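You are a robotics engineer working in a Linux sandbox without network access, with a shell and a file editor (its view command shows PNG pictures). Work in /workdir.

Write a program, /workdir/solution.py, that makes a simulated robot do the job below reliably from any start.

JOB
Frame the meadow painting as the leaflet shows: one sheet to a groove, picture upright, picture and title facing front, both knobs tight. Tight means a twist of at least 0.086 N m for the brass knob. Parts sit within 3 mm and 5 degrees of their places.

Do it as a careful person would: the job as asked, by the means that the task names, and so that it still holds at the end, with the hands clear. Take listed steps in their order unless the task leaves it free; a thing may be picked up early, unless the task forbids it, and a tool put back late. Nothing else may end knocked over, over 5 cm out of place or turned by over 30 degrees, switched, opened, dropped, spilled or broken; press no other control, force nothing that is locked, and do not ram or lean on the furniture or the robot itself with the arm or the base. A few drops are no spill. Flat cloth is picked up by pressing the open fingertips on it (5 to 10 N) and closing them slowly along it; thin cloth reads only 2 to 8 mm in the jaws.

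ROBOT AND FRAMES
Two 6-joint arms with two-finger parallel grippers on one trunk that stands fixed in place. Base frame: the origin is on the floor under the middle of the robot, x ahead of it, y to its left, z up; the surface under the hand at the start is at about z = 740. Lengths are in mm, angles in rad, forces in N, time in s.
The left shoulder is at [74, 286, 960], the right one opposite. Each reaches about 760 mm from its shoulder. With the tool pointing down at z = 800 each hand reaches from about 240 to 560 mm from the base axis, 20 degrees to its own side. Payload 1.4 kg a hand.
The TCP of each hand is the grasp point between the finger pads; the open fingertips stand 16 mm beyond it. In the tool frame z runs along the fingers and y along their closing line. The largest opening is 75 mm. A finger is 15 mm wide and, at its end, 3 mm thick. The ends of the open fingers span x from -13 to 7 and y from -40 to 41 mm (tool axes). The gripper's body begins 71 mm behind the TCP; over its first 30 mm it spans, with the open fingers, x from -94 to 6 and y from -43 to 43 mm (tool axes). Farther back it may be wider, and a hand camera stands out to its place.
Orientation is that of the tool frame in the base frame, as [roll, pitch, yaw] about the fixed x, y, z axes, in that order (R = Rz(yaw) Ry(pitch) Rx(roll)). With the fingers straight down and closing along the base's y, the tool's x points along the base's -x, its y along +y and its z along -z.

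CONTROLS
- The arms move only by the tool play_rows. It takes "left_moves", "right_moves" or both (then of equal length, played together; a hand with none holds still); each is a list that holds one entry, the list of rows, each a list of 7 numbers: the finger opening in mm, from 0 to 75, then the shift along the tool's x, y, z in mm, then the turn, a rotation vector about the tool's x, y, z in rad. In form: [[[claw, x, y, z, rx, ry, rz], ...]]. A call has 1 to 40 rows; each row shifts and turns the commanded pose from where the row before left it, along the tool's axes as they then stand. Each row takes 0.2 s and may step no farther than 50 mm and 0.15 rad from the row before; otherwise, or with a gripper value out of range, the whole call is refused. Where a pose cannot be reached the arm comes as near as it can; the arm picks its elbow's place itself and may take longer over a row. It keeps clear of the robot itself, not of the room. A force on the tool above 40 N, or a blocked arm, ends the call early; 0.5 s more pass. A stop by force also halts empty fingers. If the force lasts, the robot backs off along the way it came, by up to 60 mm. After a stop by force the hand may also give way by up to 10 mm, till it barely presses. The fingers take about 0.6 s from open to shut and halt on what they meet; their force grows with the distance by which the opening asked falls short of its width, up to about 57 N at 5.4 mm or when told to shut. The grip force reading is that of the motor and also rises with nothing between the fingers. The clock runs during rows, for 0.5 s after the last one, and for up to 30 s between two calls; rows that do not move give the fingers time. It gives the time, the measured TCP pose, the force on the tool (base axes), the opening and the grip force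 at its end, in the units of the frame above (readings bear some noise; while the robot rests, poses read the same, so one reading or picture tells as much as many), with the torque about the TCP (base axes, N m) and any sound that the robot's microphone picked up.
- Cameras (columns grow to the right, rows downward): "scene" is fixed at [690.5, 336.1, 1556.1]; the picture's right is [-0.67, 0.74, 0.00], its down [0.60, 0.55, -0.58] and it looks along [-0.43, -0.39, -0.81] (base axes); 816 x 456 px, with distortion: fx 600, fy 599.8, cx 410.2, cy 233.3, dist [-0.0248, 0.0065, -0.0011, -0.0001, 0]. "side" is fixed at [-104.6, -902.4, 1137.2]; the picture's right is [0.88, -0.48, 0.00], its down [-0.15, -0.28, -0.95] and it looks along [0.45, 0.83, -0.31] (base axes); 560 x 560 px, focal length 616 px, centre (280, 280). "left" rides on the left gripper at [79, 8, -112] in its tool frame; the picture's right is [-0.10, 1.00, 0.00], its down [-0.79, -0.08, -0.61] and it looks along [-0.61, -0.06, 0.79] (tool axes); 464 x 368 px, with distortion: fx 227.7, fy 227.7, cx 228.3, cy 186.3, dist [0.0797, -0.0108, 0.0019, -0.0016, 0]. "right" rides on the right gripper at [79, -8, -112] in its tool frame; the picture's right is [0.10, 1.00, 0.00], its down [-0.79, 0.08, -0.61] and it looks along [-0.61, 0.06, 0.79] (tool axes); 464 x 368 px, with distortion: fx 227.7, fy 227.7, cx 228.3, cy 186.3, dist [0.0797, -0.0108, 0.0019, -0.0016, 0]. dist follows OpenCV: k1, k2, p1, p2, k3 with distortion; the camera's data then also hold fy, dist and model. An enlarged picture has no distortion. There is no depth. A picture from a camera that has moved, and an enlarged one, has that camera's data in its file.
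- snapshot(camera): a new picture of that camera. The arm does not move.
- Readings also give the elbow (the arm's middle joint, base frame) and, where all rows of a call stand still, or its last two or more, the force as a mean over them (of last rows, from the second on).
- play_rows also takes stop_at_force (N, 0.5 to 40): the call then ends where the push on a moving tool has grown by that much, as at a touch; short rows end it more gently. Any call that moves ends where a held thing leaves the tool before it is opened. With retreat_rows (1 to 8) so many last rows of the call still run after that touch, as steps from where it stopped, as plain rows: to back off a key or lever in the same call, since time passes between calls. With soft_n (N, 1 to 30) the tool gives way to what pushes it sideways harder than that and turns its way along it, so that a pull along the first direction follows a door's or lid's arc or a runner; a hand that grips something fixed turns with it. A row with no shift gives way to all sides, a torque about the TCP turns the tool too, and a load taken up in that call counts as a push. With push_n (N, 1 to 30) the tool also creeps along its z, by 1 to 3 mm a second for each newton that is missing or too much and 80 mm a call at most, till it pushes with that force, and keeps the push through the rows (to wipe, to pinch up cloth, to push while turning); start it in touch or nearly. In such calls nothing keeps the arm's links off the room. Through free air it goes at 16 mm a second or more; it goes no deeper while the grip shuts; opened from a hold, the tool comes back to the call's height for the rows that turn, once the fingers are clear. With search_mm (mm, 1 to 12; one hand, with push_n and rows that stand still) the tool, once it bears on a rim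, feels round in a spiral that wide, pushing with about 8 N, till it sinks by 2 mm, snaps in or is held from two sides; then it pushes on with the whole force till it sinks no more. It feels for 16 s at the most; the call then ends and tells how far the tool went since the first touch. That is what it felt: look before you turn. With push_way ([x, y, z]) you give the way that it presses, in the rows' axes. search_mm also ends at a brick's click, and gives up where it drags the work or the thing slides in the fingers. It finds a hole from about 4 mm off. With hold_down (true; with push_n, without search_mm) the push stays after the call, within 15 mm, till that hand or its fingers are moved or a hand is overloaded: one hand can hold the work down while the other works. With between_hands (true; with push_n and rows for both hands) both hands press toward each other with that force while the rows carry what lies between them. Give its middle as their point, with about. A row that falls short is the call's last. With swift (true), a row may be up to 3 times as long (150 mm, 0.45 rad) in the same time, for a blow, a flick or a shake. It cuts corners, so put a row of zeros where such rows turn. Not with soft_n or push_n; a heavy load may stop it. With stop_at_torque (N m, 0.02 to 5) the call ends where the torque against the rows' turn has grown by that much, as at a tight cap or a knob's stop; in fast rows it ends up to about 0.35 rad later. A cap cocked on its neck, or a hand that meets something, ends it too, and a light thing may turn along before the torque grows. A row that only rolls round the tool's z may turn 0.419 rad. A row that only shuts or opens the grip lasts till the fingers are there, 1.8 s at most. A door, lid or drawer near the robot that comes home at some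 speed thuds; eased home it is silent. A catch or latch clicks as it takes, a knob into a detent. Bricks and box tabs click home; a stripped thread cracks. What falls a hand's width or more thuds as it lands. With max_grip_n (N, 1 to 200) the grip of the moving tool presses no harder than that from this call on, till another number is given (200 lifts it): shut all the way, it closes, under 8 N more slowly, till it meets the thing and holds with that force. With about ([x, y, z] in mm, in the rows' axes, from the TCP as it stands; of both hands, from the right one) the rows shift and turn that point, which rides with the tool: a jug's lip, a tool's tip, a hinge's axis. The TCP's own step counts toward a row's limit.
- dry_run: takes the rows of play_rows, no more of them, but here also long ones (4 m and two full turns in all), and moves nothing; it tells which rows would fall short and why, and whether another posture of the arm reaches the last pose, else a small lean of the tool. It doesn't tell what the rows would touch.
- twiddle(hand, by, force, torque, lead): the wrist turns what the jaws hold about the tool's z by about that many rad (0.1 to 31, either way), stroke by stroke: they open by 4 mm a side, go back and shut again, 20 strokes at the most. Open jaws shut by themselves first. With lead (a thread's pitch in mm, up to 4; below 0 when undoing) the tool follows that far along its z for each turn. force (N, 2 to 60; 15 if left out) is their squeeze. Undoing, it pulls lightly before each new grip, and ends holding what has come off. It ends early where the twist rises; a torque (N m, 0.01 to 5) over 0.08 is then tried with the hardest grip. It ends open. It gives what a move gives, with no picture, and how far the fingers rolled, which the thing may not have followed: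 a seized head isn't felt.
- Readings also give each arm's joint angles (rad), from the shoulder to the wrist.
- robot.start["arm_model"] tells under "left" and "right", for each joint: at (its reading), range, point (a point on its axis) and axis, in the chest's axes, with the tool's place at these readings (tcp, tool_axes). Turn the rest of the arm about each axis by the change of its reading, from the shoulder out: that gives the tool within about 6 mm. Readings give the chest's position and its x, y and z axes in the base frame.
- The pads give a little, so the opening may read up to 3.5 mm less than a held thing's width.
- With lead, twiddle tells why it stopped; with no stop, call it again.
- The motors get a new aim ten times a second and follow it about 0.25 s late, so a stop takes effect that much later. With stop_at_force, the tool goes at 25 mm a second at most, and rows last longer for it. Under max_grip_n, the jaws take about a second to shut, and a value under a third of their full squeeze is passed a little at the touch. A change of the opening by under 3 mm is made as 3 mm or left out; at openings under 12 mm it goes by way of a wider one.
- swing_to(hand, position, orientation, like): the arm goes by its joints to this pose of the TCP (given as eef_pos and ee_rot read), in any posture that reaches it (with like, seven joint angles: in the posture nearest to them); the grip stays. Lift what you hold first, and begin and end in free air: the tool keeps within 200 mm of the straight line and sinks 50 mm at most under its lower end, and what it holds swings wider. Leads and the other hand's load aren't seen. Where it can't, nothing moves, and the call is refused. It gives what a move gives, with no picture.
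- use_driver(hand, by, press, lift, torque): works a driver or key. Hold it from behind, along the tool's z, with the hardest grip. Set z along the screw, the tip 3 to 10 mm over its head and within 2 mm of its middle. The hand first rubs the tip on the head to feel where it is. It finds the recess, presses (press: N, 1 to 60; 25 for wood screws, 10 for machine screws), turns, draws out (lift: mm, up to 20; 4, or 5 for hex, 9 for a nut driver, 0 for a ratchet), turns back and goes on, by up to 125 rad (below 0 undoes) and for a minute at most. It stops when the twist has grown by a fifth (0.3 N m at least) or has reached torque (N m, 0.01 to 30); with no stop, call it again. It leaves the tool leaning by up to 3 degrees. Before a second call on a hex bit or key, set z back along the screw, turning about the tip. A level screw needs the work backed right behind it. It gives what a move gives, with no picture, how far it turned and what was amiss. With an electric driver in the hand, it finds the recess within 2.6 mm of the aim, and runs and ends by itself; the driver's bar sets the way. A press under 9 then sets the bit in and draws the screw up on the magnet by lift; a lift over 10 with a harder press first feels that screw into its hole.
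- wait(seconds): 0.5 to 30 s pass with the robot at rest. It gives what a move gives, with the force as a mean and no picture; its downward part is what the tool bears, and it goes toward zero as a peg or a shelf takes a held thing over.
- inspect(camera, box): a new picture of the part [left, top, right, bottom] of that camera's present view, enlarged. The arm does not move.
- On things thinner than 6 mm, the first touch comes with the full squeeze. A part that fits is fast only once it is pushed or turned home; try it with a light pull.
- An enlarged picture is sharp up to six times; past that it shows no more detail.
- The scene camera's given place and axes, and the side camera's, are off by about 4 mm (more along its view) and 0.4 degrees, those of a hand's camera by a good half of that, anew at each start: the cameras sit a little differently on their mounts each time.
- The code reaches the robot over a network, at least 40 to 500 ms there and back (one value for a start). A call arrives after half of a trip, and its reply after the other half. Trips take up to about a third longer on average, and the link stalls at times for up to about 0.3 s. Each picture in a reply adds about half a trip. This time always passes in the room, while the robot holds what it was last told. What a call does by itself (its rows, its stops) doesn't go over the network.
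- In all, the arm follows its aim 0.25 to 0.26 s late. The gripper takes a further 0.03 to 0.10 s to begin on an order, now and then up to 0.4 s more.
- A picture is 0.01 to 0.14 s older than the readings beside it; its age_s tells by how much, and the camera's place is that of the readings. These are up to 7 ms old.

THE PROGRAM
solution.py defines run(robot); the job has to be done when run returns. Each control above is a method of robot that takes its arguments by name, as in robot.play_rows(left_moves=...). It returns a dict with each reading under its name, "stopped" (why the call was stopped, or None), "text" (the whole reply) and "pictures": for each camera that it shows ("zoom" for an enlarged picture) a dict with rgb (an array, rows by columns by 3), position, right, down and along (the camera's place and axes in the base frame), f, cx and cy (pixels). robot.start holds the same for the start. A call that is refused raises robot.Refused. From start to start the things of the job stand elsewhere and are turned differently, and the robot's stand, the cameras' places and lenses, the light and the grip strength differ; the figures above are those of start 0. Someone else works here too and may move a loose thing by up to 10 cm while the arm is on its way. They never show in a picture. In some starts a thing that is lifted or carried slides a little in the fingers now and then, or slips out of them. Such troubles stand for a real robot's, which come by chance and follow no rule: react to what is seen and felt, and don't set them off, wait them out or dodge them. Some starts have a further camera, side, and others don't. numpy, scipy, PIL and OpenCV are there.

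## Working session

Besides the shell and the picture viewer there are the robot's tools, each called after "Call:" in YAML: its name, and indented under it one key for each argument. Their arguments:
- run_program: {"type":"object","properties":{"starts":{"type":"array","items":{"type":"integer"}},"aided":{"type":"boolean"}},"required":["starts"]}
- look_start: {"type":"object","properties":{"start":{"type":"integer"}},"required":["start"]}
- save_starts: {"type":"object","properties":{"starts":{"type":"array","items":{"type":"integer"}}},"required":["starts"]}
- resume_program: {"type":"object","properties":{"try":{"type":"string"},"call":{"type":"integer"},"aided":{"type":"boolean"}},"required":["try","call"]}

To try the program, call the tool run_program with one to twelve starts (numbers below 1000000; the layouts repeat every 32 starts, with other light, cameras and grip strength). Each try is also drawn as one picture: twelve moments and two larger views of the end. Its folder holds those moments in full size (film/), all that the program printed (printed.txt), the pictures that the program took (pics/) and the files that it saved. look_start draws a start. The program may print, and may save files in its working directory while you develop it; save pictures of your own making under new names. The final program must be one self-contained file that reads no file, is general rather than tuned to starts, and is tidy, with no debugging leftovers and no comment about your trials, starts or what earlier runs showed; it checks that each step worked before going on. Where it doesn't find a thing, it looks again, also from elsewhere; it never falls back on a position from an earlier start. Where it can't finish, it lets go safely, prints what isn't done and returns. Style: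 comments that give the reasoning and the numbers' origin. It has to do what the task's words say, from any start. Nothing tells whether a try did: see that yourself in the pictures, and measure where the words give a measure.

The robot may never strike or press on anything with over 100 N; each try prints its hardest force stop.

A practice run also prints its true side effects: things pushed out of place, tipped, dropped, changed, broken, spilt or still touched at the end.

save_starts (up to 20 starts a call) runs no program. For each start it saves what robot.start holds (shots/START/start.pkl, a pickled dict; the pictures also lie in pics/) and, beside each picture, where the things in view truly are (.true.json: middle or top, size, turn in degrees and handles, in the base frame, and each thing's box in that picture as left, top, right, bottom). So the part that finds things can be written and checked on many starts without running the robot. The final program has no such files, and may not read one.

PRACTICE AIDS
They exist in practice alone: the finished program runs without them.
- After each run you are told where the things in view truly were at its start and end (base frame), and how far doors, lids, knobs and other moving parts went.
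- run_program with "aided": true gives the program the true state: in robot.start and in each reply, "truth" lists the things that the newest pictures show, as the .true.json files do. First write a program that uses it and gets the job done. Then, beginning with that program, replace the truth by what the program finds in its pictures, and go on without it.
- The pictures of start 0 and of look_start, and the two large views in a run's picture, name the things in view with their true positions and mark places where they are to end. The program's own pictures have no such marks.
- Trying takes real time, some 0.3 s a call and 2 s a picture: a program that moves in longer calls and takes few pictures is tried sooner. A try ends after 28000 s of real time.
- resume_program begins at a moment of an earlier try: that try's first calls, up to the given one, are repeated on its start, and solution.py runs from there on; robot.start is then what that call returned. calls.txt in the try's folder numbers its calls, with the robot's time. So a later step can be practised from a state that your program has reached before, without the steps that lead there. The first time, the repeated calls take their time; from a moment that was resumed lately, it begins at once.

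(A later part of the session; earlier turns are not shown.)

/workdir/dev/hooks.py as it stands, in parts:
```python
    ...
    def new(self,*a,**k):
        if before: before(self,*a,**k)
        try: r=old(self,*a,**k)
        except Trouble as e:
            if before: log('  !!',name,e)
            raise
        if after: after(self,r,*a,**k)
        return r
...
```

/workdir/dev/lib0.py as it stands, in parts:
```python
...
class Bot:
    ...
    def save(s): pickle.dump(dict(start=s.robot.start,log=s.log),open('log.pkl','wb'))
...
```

Call:
run_program:
  starts: [6,0,5]
  aided: true

```text
start 6: the program ran to its end; ended at 161 s after 64 calls; force stops 0; side effects: frame upright0 is still touched; picture: runs/011_start6/film.png
truly, at the start (base frame, mm): frame foot middle [414.0, -136.0, 751.0], turned -109.0 degrees; frame upright middle [440.0, -307.0, 845.0], turned -81.0 degrees; frame upright middle [451.0, -377.0, 845.0], turned -81.0 degrees; bottom rail middle [228.0, -351.0, 755.0], turned 79.0 degrees; top rail middle [343.0, -458.0, 771.0], turned -81.0 degrees; title block middle [227.0, -240.0, 752.0], turned 134.0 degrees; clear pane middle [296.0, 203.0, 823.0], turned -86.0 degrees; window mount middle [302.0, 63.0, 823.0], turned -86.0 degrees; meadow painting middle [398.0, 210.0, 823.0], turned -86.0 degrees; backing board middle [407.0, 70.0, 823.0], turned -86.0 degrees; brass knob middle [315.0, -310.0, 772.0], turned -81.0 degrees; brass knob middle [322.0, -355.0, 772.0], turned -81.0 degrees; sheet rack middle [349.0, 136.0, 755.0], turned -86.0 degrees; frame parts board middle [393.0, -404.0, 750.0], turned -81.0 degrees; frame leaflet middle [642.0, -148.0, 873.0], turned -92.0 degrees
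truly, at the end (base frame, mm): frame foot middle [414.0, -136.0, 751.0], turned -109.0 degrees; frame upright middle [408.0, -200.0, 877.0], turned -109.0 degrees; frame upright middle [451.0, -377.0, 845.0], turned -81.0 degrees; bottom rail middle [228.0, -351.0, 755.0], turned 79.0 degrees; top rail middle [343.0, -458.0, 771.0], turned -81.0 degrees; title block middle [227.0, -240.0, 752.0], turned 134.0 degrees; clear pane middle [296.0, 203.0, 823.0], turned -86.0 degrees; window mount middle [302.0, 63.0, 823.0], turned -86.0 degrees; meadow painting middle [398.0, 210.0, 823.0], turned -86.0 degrees; backing board middle [407.0, 70.0, 823.0], turned -86.0 degrees; brass knob middle [315.0, -310.0, 772.0], turned -81.0 degrees; brass knob middle [322.0, -355.0, 772.0], turned -81.0 degrees; frame leaflet middle [642.0, -148.0, 873.0], turned -92.0 degrees; frame parts board middle [393.0, -404.0, 750.0], turned -81.0 degrees; sheet rack middle [349.0, 136.0, 755.0], turned -86.0 degrees
first upright the first upright did not go in

start 0: the program ran to its end; ended at 165 s after 65 calls; force stops 0; side effects: frame upright0 is still touched; picture: runs/011_start0/film.png
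truly, at the start (base frame, mm): frame foot middle [380.0, -136.0, 751.0], turned -88.0 degrees; frame upright middle [427.0, -351.0, 845.0], turned -91.0 degrees; frame upright middle [425.0, -421.0, 845.0], turned -91.0 degrees; bottom rail middle [492.0, -307.0, 755.0], turned 71.0 degrees; top rail middle [304.0, -481.0, 771.0], turned -91.0 degrees; title block middle [203.0, -118.0, 752.0], turned -130.0 degrees; clear pane middle [322.0, 197.0, 823.0], turned -87.0 degrees; window mount middle [325.0, 57.0, 823.0], turned -87.0 degrees; meadow painting middle [424.0, 202.0, 823.0], turned -87.0 degrees; backing board middle [431.0, 62.0, 823.0], turned -87.0 degrees; brass knob middle [303.0, -331.0, 772.0], turned -91.0 degrees; brass knob middle [302.0, -376.0, 772.0], turned -91.0 degrees; sheet rack middle [374.0, 130.0, 755.0], turned -87.0 degrees; frame parts board middle [363.0, -437.0, 750.0], turned -91.0 degrees; frame leaflet middle [635.0, -140.0, 873.0], turned -90.0 degrees
truly, at the end (base frame, mm): frame foot middle [380.0, -136.0, 751.0], turned -88.0 degrees; frame upright middle [396.0, -196.0, 875.0], turned -88.0 degrees; frame upright middle [425.0, -421.0, 845.0], turned -91.0 degrees; bottom rail middle [492.0, -307.0, 755.0], turned 71.0 degrees; top rail middle [304.0, -481.0, 771.0], turned -91.0 degrees; title block middle [203.0, -118.0, 752.0], turned -130.0 degrees; clear pane middle [322.0, 197.0, 823.0], turned -87.0 degrees; window mount middle [325.0, 57.0, 823.0], turned -87.0 degrees; meadow painting middle [424.0, 202.0, 823.0], turned -87.0 degrees; backing board middle [431.0, 62.0, 823.0], turned -87.0 degrees; brass knob middle [303.0, -331.0, 772.0], turned -91.0 degrees; brass knob middle [302.0, -376.0, 772.0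], turned -91.0 degrees; frame leaflet middle [635.0, -140.0, 873.0], turned -90.0 degrees; frame parts board middle [363.0, -437.0, 750.0], turned -91.0 degrees; sheet rack middle [374.0, 130.0, 755.0], turned -87.0 degrees
first upright the first upright did not go in

start 5: the program ran to its end; ended at 258 s after 125 calls; force stops 0; side effects: frame sill is still touched; picture: runs/011_start5/film.png
truly, at the start (base frame, mm): frame foot middle [504.0, 16.0, 751.0], turned -102.0 degrees; frame upright middle [547.0, -206.0, 845.0], turned -100.0 degrees; frame upright middle [535.0, -275.0, 845.0], turned -100.0 degrees; bottom rail middle [364.0, -113.0, 755.0], turned 173.0 degrees; top rail middle [406.0, -317.0, 771.0], turned -100.0 degrees; title block middle [343.0, -44.0, 752.0], turned -10.0 degrees; clear pane middle [422.0, 351.0, 823.0], turned -93.0 degrees; window mount middle [411.0, 212.0, 823.0], turned -93.0 degrees; meadow painting middle [524.0, 346.0, 823.0], turned -93.0 degrees; backing board middle [517.0, 206.0, 823.0], turned -93.0 degrees; brass knob middle [428.0, -168.0, 772.0], turned -100.0 degrees; brass knob middle [420.0, -213.0, 772.0], turned -100.0 degrees; frame parts board middle [471.0, -282.0, 750.0], turned -100.0 degrees; sheet rack middle [467.0, 279.0, 755.0], turned -93.0 degrees
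truly, at the end (base frame, mm): frame foot middle [504.0, 16.0, 751.0], turned -102.0 degrees; frame upright middle [506.0, -47.0, 846.0], turned -102.0 degrees; frame upright middle [531.0, 73.0, 846.0], turned 78.0 degrees; bottom rail middle [363.0, -115.0, 783.0], turned 173.0 degrees; top rail middle [406.0, -317.0, 771.0], turned -100.0 degrees; title block middle [343.0, -44.0, 752.0], turned -10.0 degrees; clear pane middle [422.0, 351.0, 823.0], turned -93.0 degrees; window mount middle [411.0, 212.0, 823.0], turned -93.0 degrees; meadow painting middle [524.0, 346.0, 823.0], turned -93.0 degrees; backing board middle [517.0, 206.0, 823.0], turned -93.0 degrees; brass knob middle [428.0, -168.0, 772.0], turned -100.0 degrees; brass knob middle [420.0, -213.0, 772.0], turned -100.0 degrees; frame parts board middle [471.0, -282.0, 750.0], turned -100.0 degrees; sheet rack middle [467.0, 279.0, 755.0], turned -93.0 degrees; frame leaflet middle [741.0, 29.0, 873.0], turned -99.0 degrees
bottom rail no free way for the right hand
```

```bash
cd /workdir && for s in 6 0 5; do echo == $s; grep -v sight runs/011_start$s/trace.txt | cut -c1-260; done
```

```text
== 6
park left c0
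park right c1
park left c20
park right c39
flaws left [ 0.3 -0.1 -0.1 -2.7  1.7 -2.9] [2.9 0.5 2. ] [ 0.2 -0.3 -0. ] [-0.6  2.9 -1.6]
flaws right [-0.8 -0.2  1.  -0.6 -2.7  1.9] [17.  -0.5  2.2] [-0.2 -1.1 -0. ] [-1.8 -1.6  0.7]
bases [ 428.2 -132.4  -19. ] [ 406.2 -400.3    8.9] [364.6 140.2   4. ]
STATE first upright call 40
take right first upright tool[0 1 147 127 -127 0] c40
  L001 r first upright:53/0.96 board:91/0.93 board[0.2 0.6 0.0 0.0 0.0 0.1] first upright[-0.0 0.0 -0.0 -0.1 -0.0 -0.1] right[0.1 0.0 -0.1 0.0 0.0 0.0]
  settle 1.20 [1.  0.1 1.1] trim [ 1.2  0.2 -0.9] c45
  settle 0.90 [-0.6 -0.  -0.3] trim [ 0.7  0.3 -1.6] c48
  width 31.60 of 32.00 59.00 [ 0.6  0.  -1.4  0.   0.2  0. ]
fit_part right first upright c50
line_up right first upright  c50
  L002 r+l foot:359/0.97 first upright:706/0.97 foot[0.1 -0.3 0.0 0.0 0.0 0.0] first upright[-1.2 0.3 -0.5 -0.2 0.6 0.2] right[0.7 -0.4 -1.0 0.0 -0.2 -0.0] left[0.6 0.4 -0.8 -0.1 -0.1 -0.1]
insert right first upright  c54
  settle 0.50 [ 0.3 -0.3  0.4] trim [ 1.3 -1.2  3.2] c60
  lag 15.81 [ 0.8 -0.  15.8] [1.4, 2.2, 7.2]
  lag 15.79 [ 0.1 -0.2 15.8] [0.9, 0.7, 6.1]
  lag 15.69 [ 0.4 -0.3 15.7] [2.0, 1.9, 6.2]
  !! insert the first upright did not go in
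  !! fit_part the first upright did not go in
== 0
park left c0
park right c1
park left c21
park right c40
flaws left [ 0.2  0.6  0.4  1.3 -1.5  1.9] [8.5 2.9 1.2] [ 0.  -1.1 -0. ] [ 0.8 -0.6  2.4]
flaws right [-0.1 -0.3  0.2  4.1  0.6  2.3] [11.8 -2.8 -1.6] [ 0.3 -0.4 -0. ] [-1.4 -2.8 -1.3]
bases [ 373.3 -139.6    0.9] [ 352.5 -440.9   -1.9] [370.5 125.9   2.2]
STATE first upright call 41
take right first upright tool[0 5 147 127 127 0] c41
  L001 r first upright:126/0.95 board:102/0.84 board[0.4 1.1 0.0 0.0 0.0 0.3] first upright[0.0 -0.1 0.0 0.1 0.1 0.2] right[-0.1 -0.0 -0.3 -0.1 -0.0 0.0]
  settle 1.20 [0.6 0.9 0.7] trim [-0.6  1.  -1.2] c46
  settle 0.90 [ 0.6 -0.2  1.1] trim [ 0.3 -0.8 -2. ] c51
  width 31.50 of 32.00 56.70 [-0.4  0.  -1.3  0.  -0.3  0. ]
fit_part right first upright c53
line_up right first upright  c53
  L002 r+l first upright:1740/0.86 foot:293/0.85 foot[-1.5 -1.8 0.0 0.0 0.0 -0.0] first upright[0.5 -3.8 -0.3 -0.2 -0.3 -0.2] right[0.2 -0.6 -1.1 0.0 0.0 0.1] left[-0.4 -0.7 -0.5 0.1 -0.0 -0.1]
insert right first upright  c57
  settle 0.50 [ 0.1 -0.2 -0.7] trim [1.6 1.1 1.5] c61
  lag 15.49 [ 1.5  1.  15.5] [2.2, -0.8, 10.0]
  lag 15.22 [ 0.6  0.7 15.2] [-0.5, -0.5, 8.0]
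  lag 15.27 [ 0.7  0.8 15.3] [0.5, -0.7, 8.4]
  !! insert the first upright did not go in
  !! fit_part the first upright did not go in
== 5
park left c0
park right c1
park left c20
park right c40
flaws left [-0.9  0.5  0.3  3.5 -1.2 -3.5] [18.1  1.8 -0.9] [ 0.6 -1.   0. ] [-0.6  0.6  3.7]
flaws right [ 0.2 -0.2  0.1 -1.1 -0.8  3.9] [ 1.7 -1.9  1.6] [-0.  -0.5  0. ] [-0.6 -1.6  1.1]
bases [507.7  21.1 -11.4] [ 477.1 -277.5   -9.3] [469.3 283.7  -2.4]
STATE first upright call 41
take right first upright tool[0 -4 147 -104 104 38] c41
  L001 r first upright:33/0.94 board:18/0.69 board[-0.3 0.5 0.0 0.0 0.0 0.2] first upright[0.0 0.0 0.0 -0.1 -0.0 0.1] right[0.1 -0.0 0.0 -0.0 -0.0 0.0]
  settle 1.20 [-0.7  0.4 -0.2] trim [-0.3  1.4 -0.7] c46
  settle 0.90 [ 0.3 -0.3  0.3] trim [-0.2  1.4 -1.3] c50
  width 31.40 of 32.00 55.20 [-0.7  0.  -0.1  0.  -0.1  0. ]
fit_part right first upright c52
line_up right first upright  c52
  L002 r+l foot:391/0.97 first upright:758/0.97 foot[-0.8 0.2 0.0 0.0 0.0 -0.0] first upright[-1.1 1.8 0.7 -0.2 0.6 -0.0] right[0.7 -0.5 -0.5 -0.1 -0.0 0.0] left[-0.4 0.6 -0.6 0.1 0.2 -0.1]
  L003 r+l foot:378/0.97 first upright:798/0.97 foot[0.0 0.0 0.0 0.0 0.0 0.0] first upright[0.0 0.0 0.2 -0.1 0.0 -0.0] right[0.3 -0.1 -0.1 -0.1 -0.0 0.0] left[-0.1 0.1 -0.2 0.0 0.1 -0.0]
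  L004 r+l foot:360/0.94 first upright:793/0.97 foot[-0.1 -0.0 0.0 0.0 0.0 0.0] first upright[0.0 -0.0 0.1 -0.1 0.0 -0.0] right[0.2 -0.1 0.1 -0.1 -0.0 0.0] left[-0.0 0.1 -0.2 -0.0 0.1 -0.0]
insert right first upright  c63
  settle 0.50 [ 1.  -0.4  0.6] trim [2.4 2.9 2.8] c71
  lag 3.92 [1.1 0.9 3.9] [0.9, 0.2, -0.3]
  lag 0.91 [1.7 1.1 0.9] [-2.7, -0.9, -1.1]
  lag 0.91 [1.7 1.1 0.9] [-2.7, -0.9, -1.1]
  lag 3.11 [0.9 2.2 3.1] [-1.9, -1.3, 2.1]
  lag 3.11 [0.9 2.2 3.1] [-1.9, -1.3, 2.1]
  lag 3.11 [0.9 2.2 3.1] [-1.9, -1.3, 2.1]
let_go right first upright foot c75
  L005 r+l foot:272/0.96 first upright:685/0.84 foot[0.2 -0.1 0.0 0.0 0.0 -0.0] first upright[0.5 -0.1 0.3 -0.0 0.3 -1.2] right[-0.2 0.1 0.3 -0.1 -0.1 0.0] left[0.2 -0.4 -0.1 -0.0 -0.0 0.1]
STATE second upright call 79
take right second upright tool[-6 3 148 0 150 0] c79
  L006 r board:77/0.94 second upright:71/0.88 board[0.5 -0.2 0.0 0.0 0.0 -0.1] second upright[0.0 -0.0 0.0 0.0 0.1 -0.1] right[0.3 0.0 0.4 0.0 -0.0 -0.0]
  settle 1.20 [ 0.1 -0.3 -1.6] trim [ 0.9 -0.1 -0.4] c84
  settle 0.90 [ 0.1  0.8 -0.5] trim [ 0.9 -0.1 -0.4] c86
  width 19.30 of 20.00 54.40 [ 1.1  0.   0.5  0.  -0.2  0. ]
hand_over right second upright tool[8 3 90 143 0 -110]  c88
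  L007 r+l second upright:165/0.91 second upright[0.2 -1.2 0.9 -0.3 0.0 0.1] right[0.5 -0.0 -0.2 0.0 0.0 -0.0] left[0.0 -0.0 -0.5 0.0 0.0 -0.0]
  settle 1.20 [-0.  -0.6 -0.8] trim [0. 0. 0.] c94
  settle 0.90 [ 0.2 -0.2 -1.5] trim [0. 0. 0.] c96
  width 19.30 of 20.00 55.40 [ 1.1  0.  -0.7  0.  -0.1  0. ]
fit_part left second upright c99
line_up left second upright  c99
  L008 l+r foot:182/0.89 first upright:0/0.00 second upright:660/0.94 foot[0.7 0.3 0.0 0.0 0.0 -0.1] first upright[0.0 0.0 0.0 0.0 0.0 0.0] second upright[-1.7 0.5 -0.0 -0.3 -0.2 -0.2] left[-0.1 -1.3 0.2 0.0 0.0 -0.0] right[1.2 0.6 0.2 -0.1 0.1 -0.0]
insert left second upright  c103
  settle 0.50 [ 0.2  0.  -0.3] trim [ 3.4  1.1 -1.1] c108
  lag 2.23 [ 2.2 -0.   2.2] [-2.3, 0.9, 2.9]
  lag 2.23 [ 2.2 -0.   2.2] [-2.3, 0.9, 2.9]
  lag 2.23 [ 2.2 -0.   2.2] [-2.3, 0.9, 2.9]
  lag 4.82 [ 2.5 -0.2  4.8] [-4.7, 1.9, 5.4]
  lag 4.82 [ 2.5 -0.2  4.8] [-4.7, 1.9, 5.4]
  lag 4.82 [ 2.5 -0.2  4.8] [-4.7, 1.9, 5.4]
let_go left second upright foot c111
  L009 l+r foot:154/0.85 first upright:431/0.92 second upright:577/0.86 foot[0.8 -0.8 0.0 0.0 0.0 -0.1] first upright[-0.0 0.0 0.0 0.2 -0.1 0.9] second upright[-1.2 -0.3 3.1 -0.0 -0.4 -0.0] left[-0.1 1.2 -0.2 0.0 0.0 -0.1] right[-0.9 -0.3 -0.5 -0.1 -0.1 0.1]
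STATE bottom rail call 115
take right bottom rail tool[0 -6 24 -110 110 30] c115
  L010 r bottom rail:103/0.92 bottom rail[-3.7 4.9 -0.1 -0.1 -0.3 -0.1] right[0.2 -0.2 -0.2 0.0 0.0 -0.0]
  settle 1.20 [-0.2 -0.2 -1.3] trim [ 0.6  0.7 -0.3] c120
  settle 0.90 [ 0.3 -0.2 -1.6] trim [ 0.6  0.7 -0.3] c122
  width 31.10 of 32.00 55.10 [0.6 0.  1.  0.  0.1 0. ]
fit_part right bottom rail c124
line_up right bottom rail  c124
park left c124
  nopath right [17.18  0.68]
park left c125
  nopath right [17.18  0.68]
  !! line_up no free way for the right hand
  !! fit_part no free way for the right hand
```

```bash
cd /workdir && python -c "
from PIL import Image
a=[Image.open(f'runs/011_start{s}/L002.jpg') for s in (6,0)]
W=Image.new('RGB',(a[0].width,a[0].height+a[1].height));W.paste(a[0],(0,0));W.paste(a[1],(0,a[0].height));W.save('m0.png')"
```

```text
(no output)
```

View /workdir/m0.png

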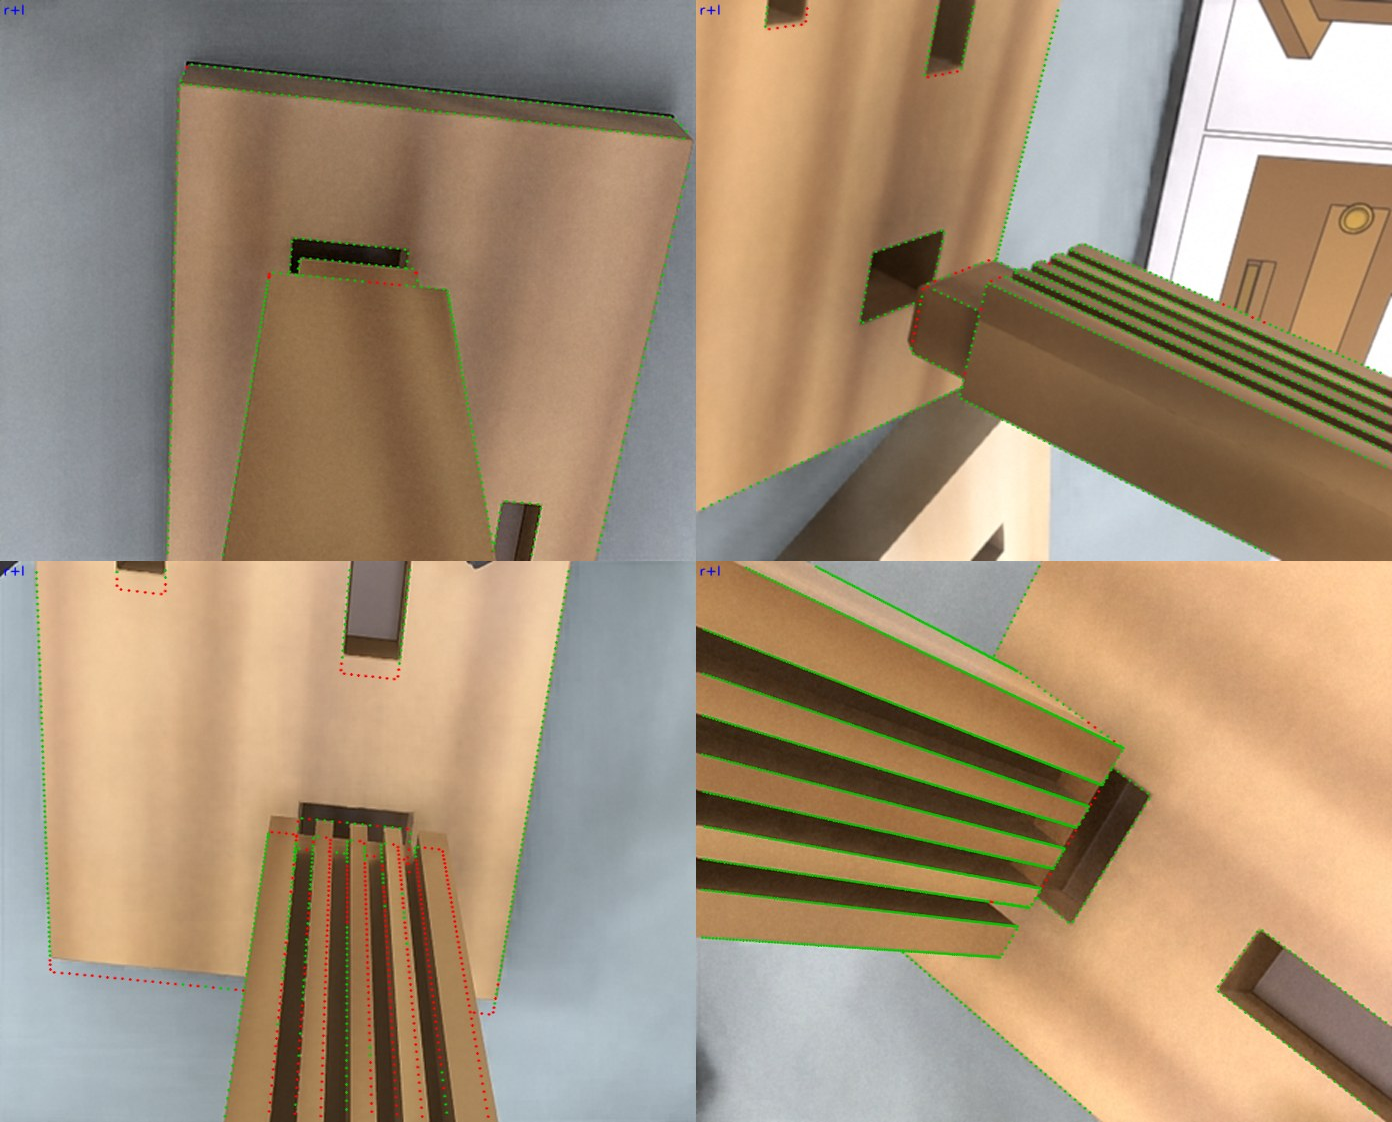

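View /workdir/runs/011_start5/L009.jpg

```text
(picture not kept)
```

```bash
cd /workdir && ls -la --time-style=full-iso runs/011_start5 runs/011_start6 runs/011_start0 | grep -E "solution|trace|L001|film.png"
```

```text
-rw-r--r--  1 agent agent   55372 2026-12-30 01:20:52.562010437 +0000 L001.jpg
-rw-r--r--  1 agent agent 1649361 1970-01-01 00:00:00.000000000 +0000 film.png
-rw-r--r--  1 agent agent   89904 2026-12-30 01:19:30.577302487 +0000 solution.py
-rw-r--r--  1 agent agent    2713 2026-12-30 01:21:21.053692186 +0000 trace.txt
-rw-r--r--  1 agent agent   57598 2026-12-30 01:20:50.506854827 +0000 L001.jpg
-rw-r--r--  1 agent agent 1462682 1970-01-01 00:00:00.000000000 +0000 film.png
-rw-r--r--  1 agent agent   89904 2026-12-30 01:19:30.760259858 +0000 solution.py
-rw-r--r--  1 agent agent    5650 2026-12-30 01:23:21.716003696 +0000 trace.txt
-rw-r--r--  1 agent agent   65368 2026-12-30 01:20:48.799245966 +0000 L001.jpg
-rw-r--r--  1 agent agent 1369210 1970-01-01 00:00:00.000000000 +0000 film.png
-rw-r--r--  1 agent agent   89904 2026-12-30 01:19:30.913727888 +0000 solution.py
-rw-r--r--  1 agent agent    2570 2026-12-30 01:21:20.221533831 +0000 trace.txt
```

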